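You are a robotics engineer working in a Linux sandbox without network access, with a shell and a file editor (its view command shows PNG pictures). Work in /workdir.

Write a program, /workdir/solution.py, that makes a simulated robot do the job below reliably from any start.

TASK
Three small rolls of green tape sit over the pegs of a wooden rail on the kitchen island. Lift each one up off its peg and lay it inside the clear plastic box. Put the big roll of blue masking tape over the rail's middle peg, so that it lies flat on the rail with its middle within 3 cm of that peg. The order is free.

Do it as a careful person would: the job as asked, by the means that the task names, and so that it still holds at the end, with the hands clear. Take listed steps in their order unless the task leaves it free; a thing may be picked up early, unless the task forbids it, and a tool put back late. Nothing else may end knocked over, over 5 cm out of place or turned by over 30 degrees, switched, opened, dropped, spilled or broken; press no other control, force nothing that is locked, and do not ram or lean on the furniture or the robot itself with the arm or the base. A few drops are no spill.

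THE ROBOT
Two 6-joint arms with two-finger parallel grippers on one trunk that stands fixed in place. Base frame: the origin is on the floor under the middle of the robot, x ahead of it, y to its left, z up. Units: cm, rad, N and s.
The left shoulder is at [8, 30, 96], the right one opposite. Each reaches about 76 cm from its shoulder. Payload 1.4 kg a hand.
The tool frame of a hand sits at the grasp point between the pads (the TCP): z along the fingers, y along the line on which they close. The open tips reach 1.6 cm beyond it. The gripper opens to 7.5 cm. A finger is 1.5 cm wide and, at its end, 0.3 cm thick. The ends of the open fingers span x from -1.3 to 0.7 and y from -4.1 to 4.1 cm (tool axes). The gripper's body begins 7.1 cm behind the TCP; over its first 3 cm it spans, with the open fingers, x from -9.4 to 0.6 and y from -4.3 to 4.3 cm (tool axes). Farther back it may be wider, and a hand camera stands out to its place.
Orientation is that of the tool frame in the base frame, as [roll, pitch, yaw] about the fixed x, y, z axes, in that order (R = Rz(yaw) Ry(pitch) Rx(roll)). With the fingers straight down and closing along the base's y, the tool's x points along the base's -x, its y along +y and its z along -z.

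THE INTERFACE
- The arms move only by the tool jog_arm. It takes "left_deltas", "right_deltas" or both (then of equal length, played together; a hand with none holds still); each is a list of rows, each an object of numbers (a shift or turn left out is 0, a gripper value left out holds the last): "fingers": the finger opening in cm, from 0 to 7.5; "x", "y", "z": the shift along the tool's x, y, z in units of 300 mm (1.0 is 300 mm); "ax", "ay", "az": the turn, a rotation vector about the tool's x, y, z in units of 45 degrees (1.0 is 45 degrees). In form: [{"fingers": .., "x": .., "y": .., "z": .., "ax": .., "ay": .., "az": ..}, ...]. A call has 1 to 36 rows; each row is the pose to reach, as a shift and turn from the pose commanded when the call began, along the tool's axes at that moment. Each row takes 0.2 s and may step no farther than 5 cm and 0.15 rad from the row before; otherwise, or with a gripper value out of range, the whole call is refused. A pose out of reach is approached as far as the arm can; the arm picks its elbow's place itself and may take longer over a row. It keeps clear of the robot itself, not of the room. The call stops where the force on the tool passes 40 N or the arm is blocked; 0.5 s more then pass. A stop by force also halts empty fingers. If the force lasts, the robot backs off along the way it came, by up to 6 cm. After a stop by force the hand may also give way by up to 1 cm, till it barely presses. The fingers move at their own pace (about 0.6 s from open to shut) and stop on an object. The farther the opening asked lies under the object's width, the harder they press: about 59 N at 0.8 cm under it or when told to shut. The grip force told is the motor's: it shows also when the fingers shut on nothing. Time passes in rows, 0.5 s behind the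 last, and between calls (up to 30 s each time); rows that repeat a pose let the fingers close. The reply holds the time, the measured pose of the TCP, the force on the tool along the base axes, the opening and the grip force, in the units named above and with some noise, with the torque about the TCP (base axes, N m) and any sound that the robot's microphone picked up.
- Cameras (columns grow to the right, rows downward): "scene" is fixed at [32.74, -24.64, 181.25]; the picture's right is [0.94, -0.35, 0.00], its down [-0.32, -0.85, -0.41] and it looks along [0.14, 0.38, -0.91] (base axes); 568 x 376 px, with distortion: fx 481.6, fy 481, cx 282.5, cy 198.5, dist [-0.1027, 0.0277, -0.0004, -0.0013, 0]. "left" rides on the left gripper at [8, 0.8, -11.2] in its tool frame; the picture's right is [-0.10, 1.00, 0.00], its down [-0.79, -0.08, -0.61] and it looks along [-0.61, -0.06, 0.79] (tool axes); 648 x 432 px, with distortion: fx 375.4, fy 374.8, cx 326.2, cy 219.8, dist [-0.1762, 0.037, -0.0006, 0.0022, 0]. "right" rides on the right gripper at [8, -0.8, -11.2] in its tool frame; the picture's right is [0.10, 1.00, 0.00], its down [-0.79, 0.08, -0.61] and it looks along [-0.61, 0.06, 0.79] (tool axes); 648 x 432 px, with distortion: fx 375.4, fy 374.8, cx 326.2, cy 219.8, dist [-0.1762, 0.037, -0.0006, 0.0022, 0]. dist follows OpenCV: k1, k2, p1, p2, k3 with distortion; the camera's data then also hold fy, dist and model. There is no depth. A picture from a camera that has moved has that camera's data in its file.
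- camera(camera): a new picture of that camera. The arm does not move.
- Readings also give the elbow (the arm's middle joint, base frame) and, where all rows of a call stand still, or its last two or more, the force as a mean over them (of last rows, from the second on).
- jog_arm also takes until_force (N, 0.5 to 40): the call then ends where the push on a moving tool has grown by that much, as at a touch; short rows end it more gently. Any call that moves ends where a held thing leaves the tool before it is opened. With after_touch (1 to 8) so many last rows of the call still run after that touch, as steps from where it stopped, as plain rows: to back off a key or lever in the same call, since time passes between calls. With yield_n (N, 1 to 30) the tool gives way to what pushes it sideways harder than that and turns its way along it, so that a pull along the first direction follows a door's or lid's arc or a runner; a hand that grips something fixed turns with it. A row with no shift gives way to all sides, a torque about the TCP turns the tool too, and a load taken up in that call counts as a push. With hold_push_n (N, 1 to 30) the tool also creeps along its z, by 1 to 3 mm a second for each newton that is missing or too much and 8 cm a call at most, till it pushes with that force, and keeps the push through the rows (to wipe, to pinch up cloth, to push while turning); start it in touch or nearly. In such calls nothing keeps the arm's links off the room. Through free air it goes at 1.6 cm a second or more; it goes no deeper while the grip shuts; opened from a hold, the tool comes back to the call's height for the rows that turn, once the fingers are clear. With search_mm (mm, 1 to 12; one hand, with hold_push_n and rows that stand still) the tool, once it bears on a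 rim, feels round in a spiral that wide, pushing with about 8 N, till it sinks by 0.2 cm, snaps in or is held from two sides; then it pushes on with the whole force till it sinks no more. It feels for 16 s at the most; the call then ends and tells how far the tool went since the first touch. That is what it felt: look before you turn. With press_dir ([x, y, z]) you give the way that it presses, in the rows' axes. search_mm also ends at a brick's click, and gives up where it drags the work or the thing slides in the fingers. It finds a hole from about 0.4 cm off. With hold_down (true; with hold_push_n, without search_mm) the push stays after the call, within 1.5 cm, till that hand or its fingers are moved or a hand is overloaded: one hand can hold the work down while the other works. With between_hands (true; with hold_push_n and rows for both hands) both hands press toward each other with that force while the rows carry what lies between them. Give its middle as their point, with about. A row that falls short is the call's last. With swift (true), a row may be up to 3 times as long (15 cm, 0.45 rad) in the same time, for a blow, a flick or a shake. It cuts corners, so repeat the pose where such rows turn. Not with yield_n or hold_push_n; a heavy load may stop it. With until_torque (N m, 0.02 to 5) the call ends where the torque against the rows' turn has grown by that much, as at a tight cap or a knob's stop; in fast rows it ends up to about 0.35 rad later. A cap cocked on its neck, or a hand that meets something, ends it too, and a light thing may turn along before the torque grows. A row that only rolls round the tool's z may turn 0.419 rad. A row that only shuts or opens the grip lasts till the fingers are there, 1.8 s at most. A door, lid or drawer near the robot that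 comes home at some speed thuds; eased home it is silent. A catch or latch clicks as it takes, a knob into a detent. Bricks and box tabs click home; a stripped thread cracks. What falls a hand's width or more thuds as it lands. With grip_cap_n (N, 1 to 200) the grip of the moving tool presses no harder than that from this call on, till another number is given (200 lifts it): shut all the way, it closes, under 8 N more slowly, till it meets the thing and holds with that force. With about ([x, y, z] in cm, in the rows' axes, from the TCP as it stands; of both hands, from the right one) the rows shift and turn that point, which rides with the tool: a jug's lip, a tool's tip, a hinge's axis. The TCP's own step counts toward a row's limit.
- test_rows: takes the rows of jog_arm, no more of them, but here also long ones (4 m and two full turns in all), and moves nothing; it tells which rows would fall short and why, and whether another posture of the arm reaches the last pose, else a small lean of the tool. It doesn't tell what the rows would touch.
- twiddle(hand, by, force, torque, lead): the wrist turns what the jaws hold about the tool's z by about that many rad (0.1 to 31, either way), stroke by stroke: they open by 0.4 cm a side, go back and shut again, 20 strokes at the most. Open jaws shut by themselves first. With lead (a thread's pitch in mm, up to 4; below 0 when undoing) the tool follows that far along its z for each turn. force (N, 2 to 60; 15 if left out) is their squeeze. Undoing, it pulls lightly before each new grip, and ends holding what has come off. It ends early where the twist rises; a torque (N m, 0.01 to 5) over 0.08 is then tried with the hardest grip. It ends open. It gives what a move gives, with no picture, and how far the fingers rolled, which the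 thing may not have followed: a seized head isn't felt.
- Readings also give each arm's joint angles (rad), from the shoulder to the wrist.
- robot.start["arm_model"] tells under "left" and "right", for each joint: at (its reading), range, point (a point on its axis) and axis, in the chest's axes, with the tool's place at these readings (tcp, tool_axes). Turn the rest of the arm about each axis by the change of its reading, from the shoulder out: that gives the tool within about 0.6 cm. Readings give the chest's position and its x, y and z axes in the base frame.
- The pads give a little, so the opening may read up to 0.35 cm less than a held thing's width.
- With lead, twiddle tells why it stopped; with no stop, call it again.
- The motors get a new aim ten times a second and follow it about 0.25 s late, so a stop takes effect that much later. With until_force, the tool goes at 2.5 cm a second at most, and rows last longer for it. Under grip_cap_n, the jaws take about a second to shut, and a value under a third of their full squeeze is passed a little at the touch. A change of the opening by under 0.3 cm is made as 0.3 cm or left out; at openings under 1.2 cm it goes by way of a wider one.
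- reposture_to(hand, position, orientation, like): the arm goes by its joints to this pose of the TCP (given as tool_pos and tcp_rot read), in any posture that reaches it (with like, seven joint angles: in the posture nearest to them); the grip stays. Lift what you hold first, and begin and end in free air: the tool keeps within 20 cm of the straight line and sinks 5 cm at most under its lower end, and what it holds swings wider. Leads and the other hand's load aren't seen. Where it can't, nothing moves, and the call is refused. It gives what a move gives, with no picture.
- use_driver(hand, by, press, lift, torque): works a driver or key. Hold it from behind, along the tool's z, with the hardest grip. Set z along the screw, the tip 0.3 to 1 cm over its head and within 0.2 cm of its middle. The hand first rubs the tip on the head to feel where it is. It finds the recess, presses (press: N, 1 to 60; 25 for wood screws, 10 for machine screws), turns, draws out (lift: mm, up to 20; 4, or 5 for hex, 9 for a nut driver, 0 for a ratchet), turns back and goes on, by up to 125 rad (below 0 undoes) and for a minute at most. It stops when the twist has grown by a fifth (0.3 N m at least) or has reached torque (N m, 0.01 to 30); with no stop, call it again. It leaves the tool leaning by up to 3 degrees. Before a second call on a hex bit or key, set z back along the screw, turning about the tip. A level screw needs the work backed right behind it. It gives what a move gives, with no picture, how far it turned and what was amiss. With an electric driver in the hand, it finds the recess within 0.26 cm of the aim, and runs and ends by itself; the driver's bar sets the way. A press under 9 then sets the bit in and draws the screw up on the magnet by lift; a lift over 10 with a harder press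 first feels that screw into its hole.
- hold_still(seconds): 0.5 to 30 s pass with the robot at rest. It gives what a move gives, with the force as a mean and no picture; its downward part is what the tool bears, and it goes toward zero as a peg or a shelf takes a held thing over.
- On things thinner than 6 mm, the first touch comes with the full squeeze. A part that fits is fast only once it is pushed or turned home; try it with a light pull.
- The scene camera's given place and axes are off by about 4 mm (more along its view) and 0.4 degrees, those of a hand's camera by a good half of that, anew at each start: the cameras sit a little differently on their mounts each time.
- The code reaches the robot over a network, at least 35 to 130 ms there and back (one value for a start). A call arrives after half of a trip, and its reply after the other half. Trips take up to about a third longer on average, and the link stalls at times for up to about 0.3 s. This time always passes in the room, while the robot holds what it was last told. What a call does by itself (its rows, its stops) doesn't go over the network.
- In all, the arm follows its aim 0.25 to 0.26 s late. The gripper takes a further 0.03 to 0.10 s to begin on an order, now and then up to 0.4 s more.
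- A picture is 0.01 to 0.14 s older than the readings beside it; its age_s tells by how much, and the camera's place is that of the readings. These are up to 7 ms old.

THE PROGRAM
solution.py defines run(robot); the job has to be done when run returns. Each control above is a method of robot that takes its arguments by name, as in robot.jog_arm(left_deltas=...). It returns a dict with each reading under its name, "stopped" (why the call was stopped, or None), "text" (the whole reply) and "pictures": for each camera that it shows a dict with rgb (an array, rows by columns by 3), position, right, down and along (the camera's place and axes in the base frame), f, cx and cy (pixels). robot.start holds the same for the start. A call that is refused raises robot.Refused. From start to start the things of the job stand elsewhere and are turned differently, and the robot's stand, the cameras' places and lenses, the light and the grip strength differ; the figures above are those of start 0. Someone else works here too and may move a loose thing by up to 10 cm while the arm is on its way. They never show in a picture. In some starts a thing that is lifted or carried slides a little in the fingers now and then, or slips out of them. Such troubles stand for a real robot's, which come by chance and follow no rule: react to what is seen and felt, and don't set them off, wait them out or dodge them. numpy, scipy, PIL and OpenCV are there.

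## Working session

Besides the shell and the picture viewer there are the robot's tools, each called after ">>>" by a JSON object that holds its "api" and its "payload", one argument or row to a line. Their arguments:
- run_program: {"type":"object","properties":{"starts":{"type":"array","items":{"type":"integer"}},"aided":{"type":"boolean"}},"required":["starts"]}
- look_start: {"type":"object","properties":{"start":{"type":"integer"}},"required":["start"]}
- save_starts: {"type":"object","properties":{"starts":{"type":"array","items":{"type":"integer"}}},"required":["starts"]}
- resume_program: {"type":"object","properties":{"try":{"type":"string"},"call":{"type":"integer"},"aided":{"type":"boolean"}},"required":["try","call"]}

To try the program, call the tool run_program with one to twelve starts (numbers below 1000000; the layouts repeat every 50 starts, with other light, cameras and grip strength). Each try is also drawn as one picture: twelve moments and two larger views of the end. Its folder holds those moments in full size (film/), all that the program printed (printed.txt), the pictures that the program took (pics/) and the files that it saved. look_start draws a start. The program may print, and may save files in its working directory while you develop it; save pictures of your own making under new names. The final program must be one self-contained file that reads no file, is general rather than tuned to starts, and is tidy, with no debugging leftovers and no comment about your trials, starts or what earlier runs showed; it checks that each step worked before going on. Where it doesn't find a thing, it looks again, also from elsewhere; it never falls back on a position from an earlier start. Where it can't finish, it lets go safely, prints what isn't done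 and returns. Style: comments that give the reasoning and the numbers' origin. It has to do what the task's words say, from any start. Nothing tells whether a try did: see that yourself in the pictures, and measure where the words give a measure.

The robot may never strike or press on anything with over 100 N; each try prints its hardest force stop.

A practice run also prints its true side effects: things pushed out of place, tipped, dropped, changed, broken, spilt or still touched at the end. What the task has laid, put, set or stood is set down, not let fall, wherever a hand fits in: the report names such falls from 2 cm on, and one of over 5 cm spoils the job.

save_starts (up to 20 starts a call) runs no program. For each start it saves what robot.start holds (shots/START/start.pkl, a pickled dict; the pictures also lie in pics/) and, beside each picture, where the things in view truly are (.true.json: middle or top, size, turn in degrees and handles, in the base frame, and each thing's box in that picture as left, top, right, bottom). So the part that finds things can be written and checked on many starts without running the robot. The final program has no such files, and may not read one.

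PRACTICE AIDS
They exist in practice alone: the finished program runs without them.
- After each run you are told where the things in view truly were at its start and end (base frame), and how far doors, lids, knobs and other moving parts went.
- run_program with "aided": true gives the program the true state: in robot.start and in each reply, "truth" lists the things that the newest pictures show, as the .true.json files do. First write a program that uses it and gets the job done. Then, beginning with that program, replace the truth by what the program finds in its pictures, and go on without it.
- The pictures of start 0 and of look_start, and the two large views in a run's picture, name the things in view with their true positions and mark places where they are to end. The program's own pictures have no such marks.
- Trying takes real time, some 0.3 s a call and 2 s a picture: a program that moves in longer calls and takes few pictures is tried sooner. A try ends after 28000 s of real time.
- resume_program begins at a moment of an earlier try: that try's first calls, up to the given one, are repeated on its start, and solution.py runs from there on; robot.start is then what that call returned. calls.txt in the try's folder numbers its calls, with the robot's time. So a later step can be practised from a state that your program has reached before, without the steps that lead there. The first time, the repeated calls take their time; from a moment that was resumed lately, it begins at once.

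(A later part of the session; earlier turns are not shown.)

View /workdir/out/m.png

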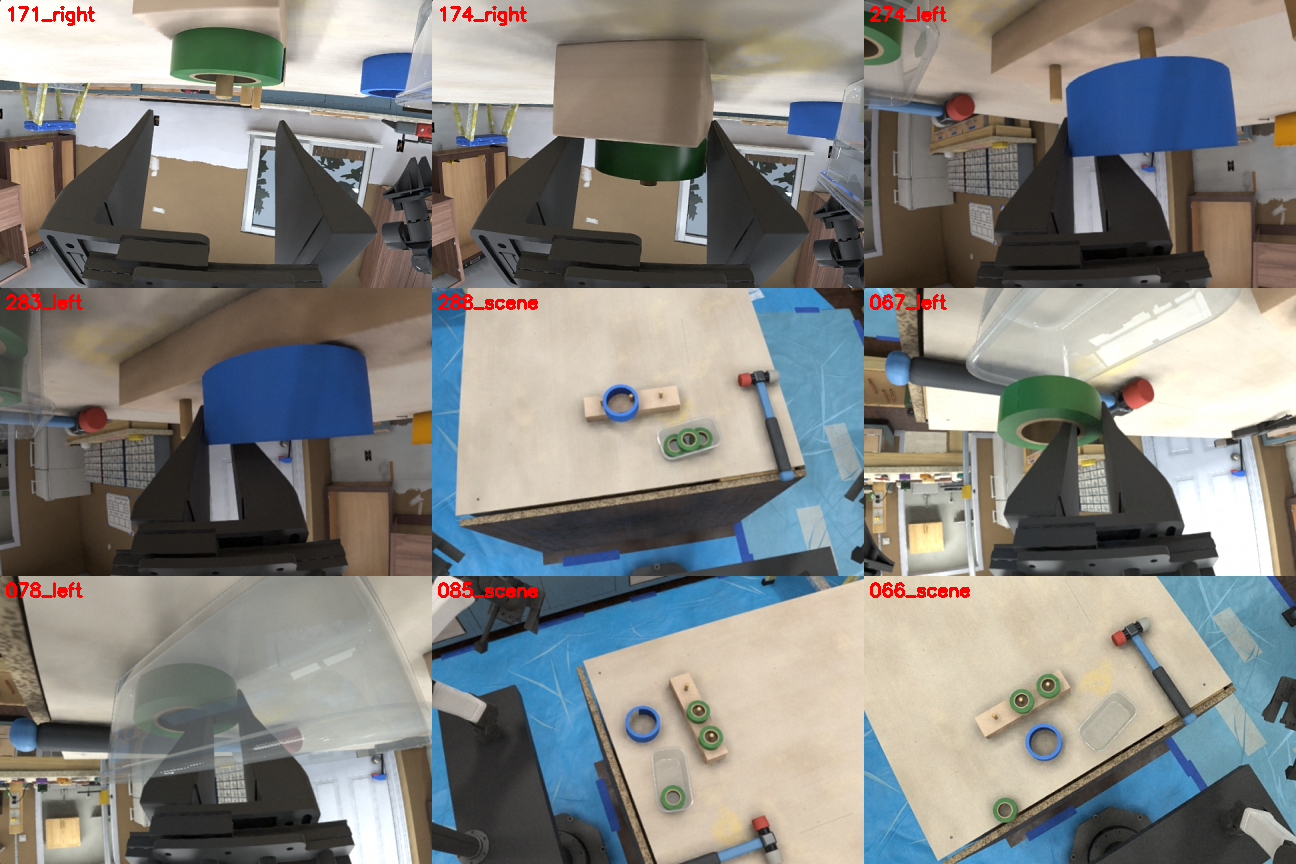

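```bash
cd /workdir; cat build.sh; wc -l src/*; cat src/a_base.py src/c_arm.py
```

```text
#!/bin/bash
# build.sh dbg|final
cd /workdir
python3 - "$1" <<'PY'
import sys,glob
s='\n\n\n'.join(open(f).read().strip('\n') for f in sorted(glob.glob('src/[a-z]_*.py')))+'\n'
if sys.argv[1]=='final': s=''.join(l for l in s.splitlines(True) if not l.rstrip().endswith('# DBG'))
else: s+=open('dev/dbg.py').read()
open('solution.py','w').write(s); compile(s,'solution.py','exec'); print(len(s.splitlines()),'lines')
PY
  116 src/a_base.py
  435 src/b_vision.py
  318 src/c_arm.py
  132 src/d_scene.py
  201 src/e_plan.py
  334 src/f_task.py
 1536 total
"""Move three green tape rolls from their pegs into the clear box, then ring the middle peg
with the blue roll.

The scene camera tells roughly where things are. Every grasp and every placing is then aimed
with the hand's own camera, because the arm's readings are off by several degrees, while the
camera rides with the fingers.

Over the rail the hand has to lean far forward to reach, and round a roll the fingers are too
wide for the box. So each green roll is taken across its middle off the peg, set down on the
island, and taken again by its wall with a steep hand, which fits down to the box's floor.

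Units: cm, N and s; angles in rad unless noted.
"""
from collections import namedtuple
from itertools import permutations, product

import cv2
import numpy as np
from scipy.optimize import least_squares
from scipy.spatial.transform import Rotation

UP = np.array([0.0, 0.0, 1.0])

# Measured sizes of the island and of the things of the job.
TABLE = 88.85                       # height of the island's top
RAIL_TOP = TABLE + 3.75
RAIL_HALF = np.array([13.0, 3.0])   # half length and half width
PEG_PITCH = 8.0
PEG_TOP = RAIL_TOP + 2.7
BOX_RIM = TABLE + 5.85              # height of the middle of the rim's bead
BOX_FLOOR = TABLE + 0.35
BOX_HALF = np.array([8.1, 4.5])     # half length and half width over the rim
BOX_FLOOR_HALF = np.array([6.8, 3.25])
BOX_CORNER = 2.2                    # radius of the rim's corners
# The box's rim and its tub from outside, each between two outlines (half sizes, corner, height).
BOX_PARTS = [[((8.08, 4.48), 2.4, BOX_RIM + 0.15), ((8.08, 4.48), 2.4, BOX_RIM - 0.2)],
             [((7.65, 4.05), 2.0, BOX_RIM - 0.2), ((7.05, 3.53), 1.7, TABLE + 0.2)]]

# A roll: outer radius, half height, radius at which its colour ends inside, and the weights of
# red, green and blue that make its colour stand out from wood, grey and the pale blue floor.
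Roll = namedtuple("Roll", "name radius half bore weights")
GREEN = Roll("green roll", 3.08, 0.95, 2.02, (-0.7, 1.0, -0.3))
BLUE = Roll("blue roll", 4.70, 1.80, 3.80, (0.0, -1.0, 1.0))


# ---------------------------------------------------------------- geometry

def turn(vector):
    """Rotation matrix of a rotation vector."""
    return Rotation.from_rotvec(vector).as_matrix()


def turn_of(matrix):
    """Rotation vector of a rotation matrix."""
    return Rotation.from_matrix(matrix).as_rotvec()


def norm(vector):
    return float(np.linalg.norm(vector))


def heading(angle):
    return np.stack([np.cos(angle), np.sin(angle), 0 * angle], -1)


def at_height(point, z):
    return np.array([point[0], point[1], z])


def apart(a, b):
    """Distance of two points as seen from above."""
    return norm(a[:2] - b[:2])


def tilt_of(axis):
    """Angle between a roll's axis and the vertical."""
    return float(np.arccos(min(1.0, abs(axis[2]))))


def tipping(axis):
    """The shortest rotation that takes the vertical to an axis."""
    return Rotation.align_vectors([axis], [UP])[0].as_matrix()


def hand_axes(azimuth, pitch):
    """Tool axes with a level closing line and the fingers leaning toward azimuth by pitch."""
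    azimuth, pitch = np.broadcast_arrays(azimuth, pitch)
    z = np.sin(pitch)[..., None] * heading(azimuth) - np.cos(pitch)[..., None] * UP
    y = heading(azimuth + np.pi / 2)
    return np.stack([np.cross(y, z), y, z], -1)


def rounded_distance(xy, half, corner):
    """Signed distance from a rounded rectangle about the origin, negative inside."""
    d = np.abs(xy) - (half - corner)
    return np.linalg.norm(np.maximum(d, 0), axis=-1) + np.minimum(d.max(-1), 0) - corner


class Place(namedtuple("Place", "centre yaw")):
    """Where the box or the rail stands; yaw is the direction of its length."""

    @property
    def axes(self):
        return turn(self.yaw * UP)

    def local(self, points):
        return ((points - self.centre) @ self.axes)[..., :2]

    def to_room(self, points):
        return self.centre + points @ self.axes.T

    def carry(self, point, before):
        """Where a point is that has ridden along from an earlier place to this one."""
        return self.centre + self.axes @ before.axes.T @ (point - before.centre)


# ---------------------------------------------------------------- the arms

class Trouble(Exception):
    """A step did not work out; the caller may look again and retry."""


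def straight(start, end, step=2.0):
    """Poses on the straight way between two; the last comes twice, to let the arm catch up."""
    way, swing = end[0] - start[0], turn_of(start[1].T @ end[1])
    count = int(np.clip(np.ceil(max(norm(way) / step, norm(swing) / 0.08)), 1, 35))
    shares = np.r_[np.arange(1, count + 1) / count, 1.0]
    return [(start[0] + way * share, start[1] @ turn(swing * share)) for share in shares]


class Arm:
    """One arm, moved and read in the scene camera's frame.

    The readings' error behaves like fixed offsets of the six joints. These, and the shift of
    the scene camera's frame, are estimated from the rolls that the hand's camera sees.
    """

    OPEN = 7.5

    def __init__(self, robot, side):
        self.robot, self.side = robot, side
        model = robot.start["arm_model"][side]
        chest = np.array(robot.start["chest position"])
        self.real = [i for i, axis in enumerate(model["axis"]) if norm(axis) > 0.5]
        self.zero = np.array(model["at"])[self.real]
        self.pivots = np.array(model["point"])[self.real] + chest
        self.hinges = np.array([np.divide(model["axis"][i], norm(model["axis"][i])) for i in self.real])
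        u, _, vt = np.linalg.svd(np.array(model["tool_axes"]).T)
        self.tool = (np.array(model["tcp"]) + chest, u @ vt)
        # Plans stay off the joints' ends, which leaves room for corrections. The elbow (third
        # joint) is straight at 0.2 rad, where the arm can't correct its reach at all.
        self.limits = np.array(model["range"])[self.real] + [0.07, -0.07]
        self.limits[2, 0] = 0.6
        self.mount, self.mount_support = np.zeros(3), 0.0
        self.error = np.zeros(9)                        # six joint offsets, then the shift
        self.doubt = self.first_doubt()
        self.read(robot.start)
        self.command = self.reading

    # ---- kinematics

    def chain(self, joints):
        """Tool place, tool axes, and the joints' pivots and hinges at one or many postures."""
        angles = joints - self.zero
        rotation = np.broadcast_to(np.eye(3), angles.shape[:-1] + (3, 3))
        shift, pivots, hinges = 0.0, [], []
        for i, (hinge, pivot) in enumerate(zip(self.hinges, self.pivots)):
            pivots.append(rotation @ pivot + shift)
            hinges.append(rotation @ hinge)
            spin, angle = np.cross(np.eye(3), hinge), angles[..., i, None, None]
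            rotation = rotation @ (np.eye(3) + np.sin(angle) * spin + (1 - np.cos(angle)) * (spin @ spin))
            shift = pivots[-1] - rotation @ pivot
        return (rotation @ self.tool[0] + shift, rotation @ self.tool[1],
                np.stack(pivots, -2), np.stack(hinges, -2))

    def bearing(self, points):
        """Direction of points from the shoulder."""
        way = points - self.pivots[0]
        return np.arctan2(way[..., 1], way[..., 0])

    def solve_all(self, tcps, axes, slack=0.0):
        """Joint readings that truly put the tool at many poses; NaN where out of reach."""
        limits = self.limits + slack * np.array([-1, 1])
        limits[2, 0] -= 4 * slack + self.error[2]
        joints = np.tile([0.0, 0.7, 1.0, 0.9, np.pi / 2, 0.0], (len(tcps), 1))
        joints[:, 0] = self.bearing(tcps) * self.hinges[0, 2]
        last = np.full(len(tcps), np.inf)
        busy = np.arange(len(tcps))
        for _ in range(40):
            if not len(busy):
                break
            at, rotation, pivots, hinges = self.chain(joints[busy] + self.error[:6])
            # A turn is weighed as the way of a point 20 cm out.
            miss = np.c_[tcps[busy] - self.error[6:] - at, 20 * turn_of(axes[busy] @ rotation.swapaxes(1, 2))]
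            size = np.linalg.norm(miss, axis=1)
            effect = np.concatenate([np.cross(hinges, at[:, None] - pivots), 20 * hinges], 2)
            step = np.linalg.solve(effect @ effect.swapaxes(1, 2) + 0.3 * np.eye(6), effect @ miss[..., None])
            step = step[..., 0] / np.maximum(1, np.abs(step).max(1) / 0.4)
            joints[busy] = np.clip(joints[busy] + step, *limits.T)
            going = (size > 0.03) & (np.abs(last[busy] - size) > 0.005)
            last[busy] = size
            busy = busy[going]
        joints[last > 0.05] = np.nan
        return joints

    def solve(self, tcp, axes):
        """Joint readings for one pose; the room that plans leave may be used here."""
        joints = self.solve_all(tcp[None], axes[None], slack=0.05)[0]
        if np.isnan(joints[0]):
            raise Trouble("a pose is out of reach")
        return joints

    def first_doubt(self):
        """Covariance of the error before anything is seen.

        Single joints may be off by 6 degrees, but with the fingers down in front of the
        shoulder their effects on the fingertips cancel to within about 5 mm.
        """
        doubt = np.diag(np.r_[np.radians([1.5, 4, 6, 6, 2.5, 3.5]), 0.8, 0.8, 0.3] ** 2)
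        posture = self.solve(at_height(self.pivots[1] + [37, 0, 0], 90), hand_axes(0.0, 0.0))
        at, _, pivots, hinges = self.chain(posture)
        effect = np.c_[np.cross(hinges, at - pivots).T, np.zeros((3, 3))]
        gain = doubt @ effect.T @ np.linalg.inv(effect @ doubt @ effect.T + 0.5 ** 2 * np.eye(3))
        return doubt - gain @ effect @ doubt

    def doubt_again(self):
        """Let the next views overrule what was learnt; a moved roll may have misled it."""
        self.doubt = self.doubt + 0.5 * self.first_doubt()

    def correction(self, error):
        """Rotation and shift that take what is read in this posture to what is true."""
        at, axes, _, _ = self.chain(np.array([self.joints, self.joints + error[:6]]))
        rotation = axes[1] @ axes[0].T
        return rotation, at[1] + error[6:] - rotation @ at[0]

    def read(self, reply):
        self.reading = (np.array(reply[f"{self.side}_tool_pos"], float),
                        Rotation.from_euler("xyz", reply[f"{self.side}_tcp_rot"]).as_matrix())
        self.joints = np.array(reply[f"{self.side}_joint angles"])[self.real]
        self.gap = reply[f"{self.side}_finger_gap"]
        self.force = np.array(reply[f"{self.side}_contact_force"])
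        self.update_pose()

    def update_pose(self):
        rotation, shift = self.correction(self.error)
        self.tcp, self.axes = rotation @ self.reading[0] + shift, rotation @ self.reading[1]

    def lag(self):
        """How far the tool stands off its command."""
        return self.reading[0] - self.command[0]

    # ---- seeing

    def look(self):
        """A picture of the hand's camera, with the camera's best known place."""
        view = View(self.robot.camera(camera=self.side)["pictures"][self.side])
        if self.gap > self.OPEN - 0.1 and self.mount_support < 0.9:
            offset, support = camera_offset(view, *self.reading)
            if support > max(self.mount_support, 0.6):
                self.mount, self.mount_support = offset, support
        view.given = (view.position + self.reading[1] @ self.mount, view.axes)
        self.place_camera(view)
        return view

    def place_camera(self, view):
        rotation, shift = self.correction(self.error)
        view.position, view.axes = rotation @ view.given[0] + shift, view.given[1] @ rotation.T

    def expect(self, view, marks):
        """Where known rolls show in a view, going by the error that fits them all best.

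        The green rolls look alike and the error can move one onto its neighbour, so they are
        sought together: likely errors are drawn at random, each round closer to the best ones.
        """
        _, _, pivots, hinges = self.chain(self.joints + self.error[:6])
        root = np.linalg.cholesky(self.doubt)
        turns = root[:6].T @ hinges
        shifts = root[:6].T @ np.cross(hinges, view.position - pivots) + root[6:].T
        random = np.random.default_rng(0)
        mean, spread = np.zeros(9), 1.5 * np.eye(9)
        for blur in (0.8, 0.5, 0.3, 0.2):
            trials = random.multivariate_normal(mean, spread, 2500)
            rotations, eyes = turn(trials @ turns), view.position + trials @ shifts
            score = -0.002 * (trials ** 2).sum(1)
            for mark in marks:
                points, tangents = roll_outline(mark.roll, mark.centre, mark.axis, view.position, 16)
                width = blur * view.pixels_per_cm(mark.centre)
                band = 0.8 * width * view.outward(points, tangents)[1]
                purity = cv2.GaussianBlur(view.purity[mark.roll], (0, 0), 0.6 * width)
                pixels = view.project(view.position + (points - eyes[:, None]) @ rotations)
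                score += (sample(purity, pixels - band) - sample(purity, pixels + band)).mean(1)
            order = np.argsort(-score)[:50]
            mean, spread = (trials[order[0]] + trials[order].mean(0)) / 2, 1.5 * np.cov(trials[order].T)
        rotation, eye = rotations[order[0]], eyes[order[0]]
        return [mark._replace(centre=view.position + (mark.centre - eye) @ rotation, axis=mark.axis @ rotation)
                for mark in marks]

    def learn(self, view, pairs):
        """Refine the arm's error from (sighting, known roll) pairs, unless they defy belief."""
        root = np.linalg.cholesky(self.doubt)
        rotation, shift = self.correction(self.error)
        centres = (np.array([seen.centre for seen, _ in pairs]) - shift) @ rotation
        axes = np.array([seen.axis for seen, _ in pairs]) @ rotation
        known = np.array([mark.centre for _, mark in pairs])
        # Outlines give a roll's place to 1.5 mm and its tilt to 0.01 rad at 24 cm, less farther off.
        far = np.maximum(1, np.linalg.norm(known - view.position, axis=1) / 24)[:, None]
        weight = np.ones((len(pairs), 1))

        def misfit(change):
            rotation, shift = self.correction(self.error + root @ change)
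            return np.c_[(centres @ rotation.T + shift - known) / (0.15 * far ** 2),
                         (axes @ rotation.T)[:, :2] / (0.01 * far)]

        for _ in range(4):
            fit = least_squares(lambda change: np.r_[(weight * misfit(change)).ravel(), change], np.zeros(9),
                                method="lm")
            weight = 1 / np.sqrt(1 + (misfit(fit.x) ** 2).sum(1, keepdims=True) / 25)
        note("    learn", norm(fit.x), weight.ravel(), np.degrees((self.error + root @ fit.x)[:6]), (self.error + root @ fit.x)[6:])  # DBG
        if norm(fit.x) < 5.5:
            self.error = self.error + root @ fit.x
            self.doubt = root @ np.linalg.inv(fit.jac.T @ fit.jac) @ root.T
            self.place_camera(view)
            self.update_pose()

    def sight(self, rolls):
        """Look, correct the arm's error by the known rolls in view, and return the view."""
        view = self.look()
        # Only rolls that lie flat, and not in a stack, have a well known height and tilt.
        marks = [mark for mark in rolls if tilt_of(mark.axis) < 0.01
                 and sum(apart(mark.centre, other.centre) < 5.5 for other in rolls) == 1
                 and 8 < (mark.centre - view.position) @ view.axes[2] < 45]
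        pairs = []
        for mark, guess in zip(marks, self.expect(view, marks)):
            if view.shows(guess.centre):
                seen = find_roll(view, guess, 1.2)
                note("    mark", mark.roll.name[0], mark.centre, seen.centre - mark.centre, seen.axis[:2], seen.support)  # DBG
                if seen.support > 0.65:
                    pairs.append((seen, mark))
        if pairs:
            self.learn(view, pairs)
        return view

    # ---- moving

    def play(self, poses, fingers=None, **options):
        """Run through poses given as readings; returns whether it got to the last one."""
        origin, axes = self.command
        rows = []
        for at, rotation in poses:
            values = np.r_[(at - origin) @ axes / 30, turn_of(axes.T @ rotation) / (np.pi / 4)]
            row = dict(zip(("x", "y", "z", "ax", "ay", "az"), values.tolist()))
            rows.append(row if fingers is None else dict(row, fingers=float(fingers)))
        before = self.joints
        reply = self.robot.jog_arm(**{f"{self.side}_deltas": rows}, **options)
        self.read(reply)
        # Play and sag change with the posture: by about 1 degree and 3 mm over a long move.
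        way = min(1.0, norm(self.joints - before))
        self.doubt += np.diag(np.r_[[0.003] * 3, [0.012] * 3, 0.2, 0.2, 0.2] ** 2) * way
        arrived = not reply["stopped"] and "out of reach" not in reply["text"]
        self.command = poses[-1] if arrived else self.reading
        note("   ", self.side[0], len(rows), "at", self.tcp, "lag", self.reading[0] - poses[-1][0], "F", self.force, "gap", self.gap, reply["stopped"] or "", "" if arrived else "SHORT")  # DBG
        return arrived

    def shift_to(self, tcp, axes=None, step=2.0, **options):
        """Move straight by what the tool still lacks to this pose.

        The way is added to the present command, so joint friction makes the move fall short
        rather than overshoot, and calling again closes in on the pose.
        """
        origin, start = self.command
        way = (tcp - self.tcp) @ self.correction(self.error)[0]
        end = start if axes is None else start @ self.axes.T @ axes
        return self.play(straight(self.command, (origin + way, end), step), **options)

    def settle(self, tcp, axes, within=0.15, tries=4, **options):
        """Close in on a pose; stops pushing where something holds the tool back."""
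        for _ in range(tries):
            if norm(tcp - self.tcp) < within and norm(turn_of(self.axes.T @ axes)) < 0.025:
                return True
            if not self.shift_to(tcp, axes, **options):
                break
            # Friction alone holds the tool back by 1.5 cm at most.
            if norm(self.lag()) > 1.8:
                break
        return norm(tcp - self.tcp) < within

    def lower_to(self, tcp, axes):
        """Go down in short steps, as far as the pose or till something bears the hand."""
        for _ in range(12):
            if self.tcp[2] < tcp[2] + 0.15 or self.lag()[2] > 1.6:
                break
            if not self.shift_to(at_height(tcp, max(tcp[2], self.tcp[2] - 2.0)), axes, step=0.8):
                break

    def relax(self):
        """Give up most of a push, so that the soft joints don't spring on when it ends."""
        lag = self.lag()
        if norm(lag) > 0.6:
            self.play([(self.reading[0] - lag * 0.4 / norm(lag), self.command[1])] * 2)

    def raised(self, joints):
        """A posture with the tool 3.5 cm higher, by the shoulder alone, which keeps the reach."""
        at, _, pivots, hinges = self.chain(joints)
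        change = np.zeros(6)
        change[1] = 3.5 / np.cross(hinges[1], at - pivots[1])[2]
        return np.clip(joints + np.clip(change, -0.12, 0.12), *(self.limits + [-0.06, 0.06]).T)

    def swing_to(self, tcp, axes, **options):
        """Go to a pose with all joints together, so that none can meet its end on the way.

        Friction lets the hand hang up to 2 cm low meanwhile, enough to hook a carried roll on a
        peg. So it rises first and comes down last.
        """
        goal = self.solve(tcp, axes)
        start, end = self.raised(self.joints), self.raised(goal)
        for count in range(2, 150):
            share = np.linspace(0, 1, count)
            share += 0.6 * (3 * share ** 2 - 2 * share ** 3 - share)            # gentle at both ends
            at, rotations = self.chain(start + np.outer(share, end - start))[:2]
            at[:, 2] = np.maximum(at[:, 2], at[0, 2] + share * (at[-1, 2] - at[0, 2]))   # no dip
            swings = turn_of(rotations[:-1].swapaxes(1, 2) @ rotations[1:])
            if np.linalg.norm([np.diff(at, axis=0) / 4.0, swings / 0.13], axis=2).max() < 1:
                break
        arc = list(zip(at, rotations))
        poses = straight(self.command, arc[0]) + arc[1:] + straight(arc[-1], self.chain(goal)[:2])
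        all(self.play(poses[i:i + 36], **options) for i in range(0, len(poses), 36))
        if norm(self.tcp - tcp) > 4.5:
            raise Trouble(f"the {self.side} arm was stopped on its way")

    def set_fingers(self, gap, rows=5, **options):
        """Open or shut the fingers; they need up to a second to begin and get there."""
        self.play([self.command] * rows, fingers=gap, **options)
```

```bash
cd /workdir; cat src/f_task.py
```

```text
# ---------------------------------------------------------------- the job

class Job:
    """Looks at the scene, moves one roll, and looks again, till nothing is left to do."""

    HOVER = 3.5         # over a grasp, the fingertips are then 1 cm or more above the roll
    SQUEEZE = 40        # N; firm for rolls of a few grams, and it leaves them round

    def __init__(self, robot):
        self.robot = robot
        self.arms = [Arm(robot, side) for side in ("left", "right")]
        self.scene = None
        self.load = None                    # a Load while a roll is in a hand
        self.laid = 0                       # green rolls that were let go inside the box

    # ---- looking

    @staticmethod
    def park(arm):
        """Up and out to the side, where the arm hides nothing from the scene camera."""
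        if arm.tcp[2] < 98.5:
            arm.shift_to(at_height(arm.tcp, 100.5), step=2.5)
        out = np.sign(arm.pivots[0, 1])
        rest = np.array([24.0, 46.0 * out, 104.0])
        if norm(arm.tcp - rest) > 5:
            arm.swing_to(rest, hand_axes(0.8 * out, 0.45), fingers=Arm.OPEN)
        # Folded up, the arm is within 4 mm of its command, so more than that was lost in a stop.
        if norm(arm.lag()) > 0.7:
            arm.command = arm.reading

    def overview(self):
        return View(self.robot.camera(camera="scene")["pictures"]["scene"])

    def watch(self, arm, point, azimuth, height=102.0, steepest=20):
        """Look at a point from well above everything, with the hand as steep as it can be."""
        pitches = np.radians(np.arange(steepest, 61, 5))
        for way in (azimuth, arm.bearing(point)):
            # The camera sees best what lies a little ahead of the fingers.
            ahead = (0.5 + pitches) * (height - 94.0)
            tcps, axes = at_height(point, height) - np.outer(ahead, heading(way)), hand_axes(way, pitches)
            fit = np.flatnonzero(~np.isnan(arm.solve_all(tcps, axes)[:, 0]))
            if len(fit):
                arm.swing_to(tcps[fit[0]], axes[fit[0]], fingers=Arm.OPEN)
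                return arm.sight(self.scene.rolls)
        raise Trouble("no place to look from is within reach")

    def missing(self):
        """Names of the things of the job that aren't accounted for."""
        scene = self.scene
        # The top roll in the box can hide one under it, so those laid there count as well.
        greens = len(scene.rolls_of(GREEN, False)) + max(len(scene.rolls_of(GREEN, True)), self.laid)
        seen = {"the rail": scene.rail, "the box": scene.box, "a green roll": greens >= 3,
                "the blue roll": any(seen.roll is BLUE for seen in scene.rolls)}
        return [name for name, found in seen.items() if not found]

    def survey(self):
        """Find the things with the scene camera; seek what it misses with the hands' cameras."""
        for arm in self.arms:
            self.park(arm)
        view = self.overview()
        self.scene = Scene(view)
        tell(self.robot)  # DBG
        for arm in self.arms:
            for y in (40.0, 20.0, 0.0):
                if self.missing():
                    note("MISSING", self.missing())  # DBG
                    point = np.array([56.0, y * np.sign(arm.pivots[0, 1]), TABLE])
                    self.scene.complete(Scene(self.watch(arm, point, arm.bearing(point), 114.0, 5), 1.0))
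            self.park(arm)
        if self.scene.rail is None:
            raise Trouble("the rail isn't seen")
        self.scene.map_island(view)

    @staticmethod
    def confirm(view, guess, reach):
        """A roll as a hand's view shows it near a guess; one that is nearly flat is flat."""
        seen = find_roll(view, guess, reach)
        if seen.support < 0.7:
            seen = best_supported([seen, find_tilted_roll(view, guess, reach)])
        note("   confirm", seen.centre, seen.centre - guess.centre, seen.axis[:2], seen.support)  # DBG
        if seen.support < 0.55:
            raise Trouble(f"the {guess.roll.name} isn't where it was expected")
        return seen._replace(axis=UP) if tilt_of(seen.axis) < 0.09 else seen

    def follow_box(self, view, reach):
        """Put the box, and what is in it, where a hand's view shows it."""
        old = self.scene.box
        box, support = find_box(view, old, reach)
        note("   box seen", box.centre - old.centre, np.degrees(box.yaw - old.yaw), support)  # DBG
        # A box that was moved far can still match with one side; that gives about 0.5.
        if support < (0.5 if apart(box.centre, old.centre) < 1.0 else 0.7):
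            raise Trouble("the box isn't where it was expected")
        self.scene.move_box(box)

    def follow_rail(self, view):
        """Put the rail where a hand's view shows its pegs; the blue roll may hide one."""
        old = self.scene.rail
        rail, pegs = search_rail(view, (old.centre, (3.0, 3.0)), old.yaw + np.linspace(-0.2, 0.2, 11))
        note("   rail seen", rail.centre - old.centre, np.degrees(rail.yaw - old.yaw), pegs)  # DBG
        if np.median(pegs) < 0.5:
            raise Trouble("the rail isn't where it was expected")
        self.scene.rail = rail

    # ---- taking

    def take(self, target, grip, goals, plan):
        """Take a roll, by the plan's arm, and lift it."""
        arm = plan.arm
        view = self.watch(arm, target.centre, np.arctan2(*plan.frame[1::-1, 0]))
        seen = self.confirm(view, target, 2.4)
        # What the arm can reach is only known now that its error is.
        plan = plan_taking([arm], self.scene, target._replace(axis=seen.axis), grip, goals)
        if plan is None:
            raise Trouble(f"the {target.roll.name} is out of this hand's reach")
        note("TAKE", arm.side, target.roll.name, target.centre, "cost", plan.cost, "hold", plan.hold.tcp, "pitch", np.degrees(np.arccos(-plan.hold.axes[2, 2])), "az", np.degrees(np.arctan2(*plan.frame[1::-1, 0])), "goal", plan.goal.point)  # DBG
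        axes, offset = plan.frame @ plan.hold.axes, plan.frame @ plan.hold.tcp
        lift = (carry_height(seen.roll) - seen.centre[2]) * UP
        arm.swing_to(seen.centre + offset + lift, axes, fingers=grip.opening, grip_cap_n=self.SQUEEZE)
        for _ in range(3):
            arm.settle(seen.centre + offset + self.HOVER * UP, axes, within=0.25, tries=2)
            seen = self.confirm(arm.sight(self.scene.rolls), seen, 1.5)
            if apart(seen.centre + offset, arm.tcp) < 0.35:
                break
        arm.lower_to(seen.centre + offset, axes)
        # The joints' play shifts the hand as it comes down, and a finger may nudge the roll. But
        # the roll is now seen nearly edge on, so only a clear fit is trusted.
        closer = find_roll(arm.look(), seen, 1.2)
        note("   closer", closer.centre - seen.centre, closer.axis[:2], closer.support)  # DBG
        if closer.support < 0.35:
            raise Trouble(f"the {seen.roll.name} is gone from between the fingers")
        seen = closer if closer.support > 0.75 else seen
        arm.settle(seen.centre + offset, axes, within=0.25, tries=2)
        miss = arm.tcp - seen.centre - offset
        note("   grasp miss", miss @ plan.frame)  # DBG
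        if miss[2] > 0.7 or norm(miss) > 1.0:
            raise Trouble("the fingers don't get down round the roll")
        arm.set_fingers(0.0, rows=7)
        if abs(arm.gap - grip.width) > 0.6:
            arm.set_fingers(grip.opening)
            raise Trouble("the fingers didn't close on the roll as they should")
        self.scene.rolls = [other for other in self.scene.rolls if other is not target]
        self.load = Load(arm, seen.roll, grip, plan.hold)
        top = arm.tcp + lift
        arm.shift_to(top, step=1.0)
        self.check_grip()
        arm.settle(top, axes, within=0.6, tries=2)
        self.check_hold(arm.look())
        if arm.tcp[2] < top[2] - 1.5:
            arm.lower_to(top - lift, axes)
            self.let_go(top[2])
            raise Trouble(f"the {seen.roll.name} doesn't come up")

    def check_grip(self):
        """Fingers that have closed well past the roll's width are empty."""
        if self.load.arm.gap < 0.7 * self.load.grip.width:
            self.load = None
            raise Trouble("the roll has slipped out of the fingers")

    def check_hold(self, view):
        """See how the roll sits in the fingers now; it may have slid since it was last seen."""
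        self.check_grip()
        arm, roll, _, hold = self.load
        frame = arm.axes @ hold.axes.T
        guess = Sighting(roll, arm.tcp - frame @ hold.tcp, frame[:, 2], 0.0)
        seen = find_roll(view, guess, 1.8)
        if seen.support < 0.7:
            seen = best_supported([seen, find_tilted_roll(view, guess, 1.8)])
        note("   hold", (seen.centre - guess.centre) @ frame, (seen.axis @ frame)[:2], seen.support, "gap", arm.gap)  # DBG
        if seen.support > 0.6:
            forward = np.cross(arm.axes[:, 1], seen.axis)
            forward /= norm(forward)
            frame = np.column_stack([forward, np.cross(seen.axis, forward), seen.axis])
            self.load = self.load._replace(hold=Hold((arm.tcp - seen.centre) @ frame, frame.T @ arm.axes))

    # ---- laying

    def choose(self, goals):
        arm, roll, grip, hold = self.load
        plan = plan_laying(arm, self.scene, roll, hold, grip.release, goals)
        if plan is None:
            raise Trouble(f"the {roll.name} can't be laid from this hold")
        note("LAY", plan.goal.point, "cost", plan.cost, "tilt", np.degrees(tilt_of(plan.frame[:, 2])), "az", np.degrees(np.arctan2(*plan.frame[1::-1, 0])))  # DBG
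        return plan

    def aim(self, plan):
        """The tool's place and axes that lay the load by a plan, and its place when over that."""
        _, roll, _, hold = self.load
        tcp = plan.goal.point + half_height(roll, plan.frame[:, 2]) * UP + plan.frame @ hold.tcp
        return tcp, plan.frame @ hold.axes, tcp + (carry_height(roll) - roll.half - plan.goal.point[2]) * UP

    def carry(self, plan, back=0.0):
        """Bring the load over its goal, or to a place farther back, and look from there."""
        arm = self.load.arm
        _, axes, over = self.aim(plan)
        arm.swing_to(over + back * (UP / 4 - at_height(plan.frame[:, 0], 0)), axes)
        self.check_grip()
        view = arm.sight(self.scene.rolls)
        self.check_hold(view)
        return view

    def set_down(self, plan, leeway):
        """Lower the load onto its goal and let go, unless it stops over leeway (cm) too high."""
        arm = self.load.arm
        tcp, axes, over = self.aim(plan)
        arm.settle(over, axes, within=0.3, tries=2)
        # Aiming a little too low makes sure of the touch; the soft joints press with 1 or 2 N.
        arm.lower_to(tcp - 0.3 * UP, axes)
        self.check_grip()
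        note("   lay miss", (arm.tcp - tcp) @ plan.frame, "lag", arm.lag())  # DBG
        if arm.tcp[2] - tcp[2] > leeway:
            arm.relax()
            arm.shift_to(over, step=1.0)
            raise Trouble("something is in the way under the roll")
        self.let_go(over[2] + 0.5)

    def let_go(self, height):
        """Open the fingers no farther than needed, and draw them up to a height."""
        arm, _, grip, _ = self.load
        arm.relax()
        arm.look()  # DBG
        arm.set_fingers(max(grip.release, min(arm.gap + 1.0, Arm.OPEN)))
        self.load = None
        arm.shift_to(at_height(arm.tcp, height), step=1.0)

    def lay_on_island(self, goals):
        plan = self.choose(goals)
        self.carry(plan)
        self.set_down(plan, 1.2)

    def lay_in_box(self, goals):
        # From right above, the box's near side is out of the picture.
        self.follow_box(self.carry(self.choose(goals), back=4.0), 2.5)
        plan, old = self.choose(box_goals(self.scene)), self.scene.box
        self.follow_box(self.carry(plan), 0.8)
        # A roll that comes down on another one is still well under the rim.
        self.set_down(plan._replace(goal=Goal(self.scene.box.carry(plan.goal.point, old), 0.0)), 2.2)
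        self.laid += 1

    def lay_on_rail(self, goals):
        plan = self.choose(goals)
        self.follow_rail(self.carry(plan))
        self.set_down(plan._replace(goal=Goal(self.scene.rail.centre, 0.0)), 1.2)

    def unload(self):
        """Set a roll that is still in a hand down on a spot that is seen to be free now."""
        self.check_grip()
        arm, roll, _, _ = self.load
        view = self.overview()
        fresh = Scene(view)
        fresh.rolls = [seen for seen in fresh.rolls if apart(view.behind(seen.centre, arm.tcp[2]), arm.tcp) > 7]
        fresh.complete(self.scene)          # the arm hides some things
        fresh.map_island(view)
        self.scene = fresh
        self.lay_on_island(island_goals(fresh, roll, arm.tcp))

    # ---- the steps

    def loose_rings(self):
        """The blue roll, unless it is seen flat on the rail and near the middle peg.

        Within 2 cm, which leaves 1 cm for the camera's error, it can't be resting on a peg.
        """
        return [seen for seen in self.scene.rolls if seen.roll is BLUE
                and (apart(seen.centre, self.scene.rail.centre) > 2 or tilt_of(seen.axis) > 0.09)]

    def moves(self):
        """The moves that would bring the job on, the best first: roll, grip, goals, way to lay."""
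        scene, arms = self.scene, self.arms
        greens = scene.rolls_of(GREEN, boxed=False) if scene.box else []
        pegged = [seen for seen in greens if scene.over_rail(seen.centre)]
        lying = [seen for seen in greens if not scene.over_rail(seen.centre)]
        for seen in lying:
            yield seen, GREEN_WALL, box_goals(scene), self.lay_in_box
        # The easiest first: each roll that is gone makes room for the fingers at the next.
        for seen in sorted(pegged, key=lambda seen: hardship(arms, scene, seen, ACROSS)) + lying:
            goals = staging_goals(arms, scene, seen, GREEN_WALL, box_goals(scene))
            yield seen, ACROSS, goals, self.lay_on_island
            if not scene.over_rail(seen.centre):
                yield seen, GREEN_WALL, goals, self.lay_on_island
        goals = [Goal(scene.rail.centre, 0.0)]
        if not any(scene.over_rail(seen.centre) for seen in scene.rolls_of(GREEN, boxed=False)):
            for seen in self.loose_rings():
                yield seen, BLUE_WALL, goals, self.lay_on_rail
                yield seen, BLUE_WALL, staging_goals(arms, scene, seen, BLUE_WALL, goals), self.lay_on_island

    def step(self):
        """Make one move; returns False if there is none that can be made."""
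        for target, grip, goals, lay in self.moves():
            plan = plan_taking(self.arms, self.scene, target, grip, goals)
            if plan:
                self.take(target, grip, goals, plan)
                lay(goals)
                return True
        return False

    def undone(self):
        """What the last survey shows to be left of the job."""
        if self.scene is None or self.scene.rail is None:
            return ["the rail isn't found"]
        left = [f"{name} isn't found" for name in self.missing()]
        left += ["a green roll isn't in the box"] * len(self.scene.rolls_of(GREEN, boxed=False))
        return left + ["the blue roll isn't on the middle peg"] * len(self.loose_rings())

    def give_up(self):
        """Lower what is still held till it rests, let go, and take both hands clear."""
        if self.load:
            arm = self.load.arm
            arm.lower_to(at_height(arm.tcp, TABLE + 1), arm.axes)
            self.let_go(101.0)
        self.survey()


def run(robot):
    job = Job(robot)
    # The job takes seven moves; the other rounds are for slips and for things that were moved.
    for _ in range(24):
        try:
            if job.load:
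                job.unload()
            job.survey()
            if not job.step():
                break
        except (Trouble, robot.Refused) as trouble:
            note("TROUBLE", trouble)  # DBG
            print(f"Looking again: {trouble}.")
            for arm in job.arms:
                arm.doubt_again()
    else:
        try:
            job.give_up()
        except (Trouble, robot.Refused) as trouble:
            print(f"Stopping: {trouble}.")
    undone = job.undone()
    print("Not done: " + "; ".join(undone) + "." if undone else "Done.")
```

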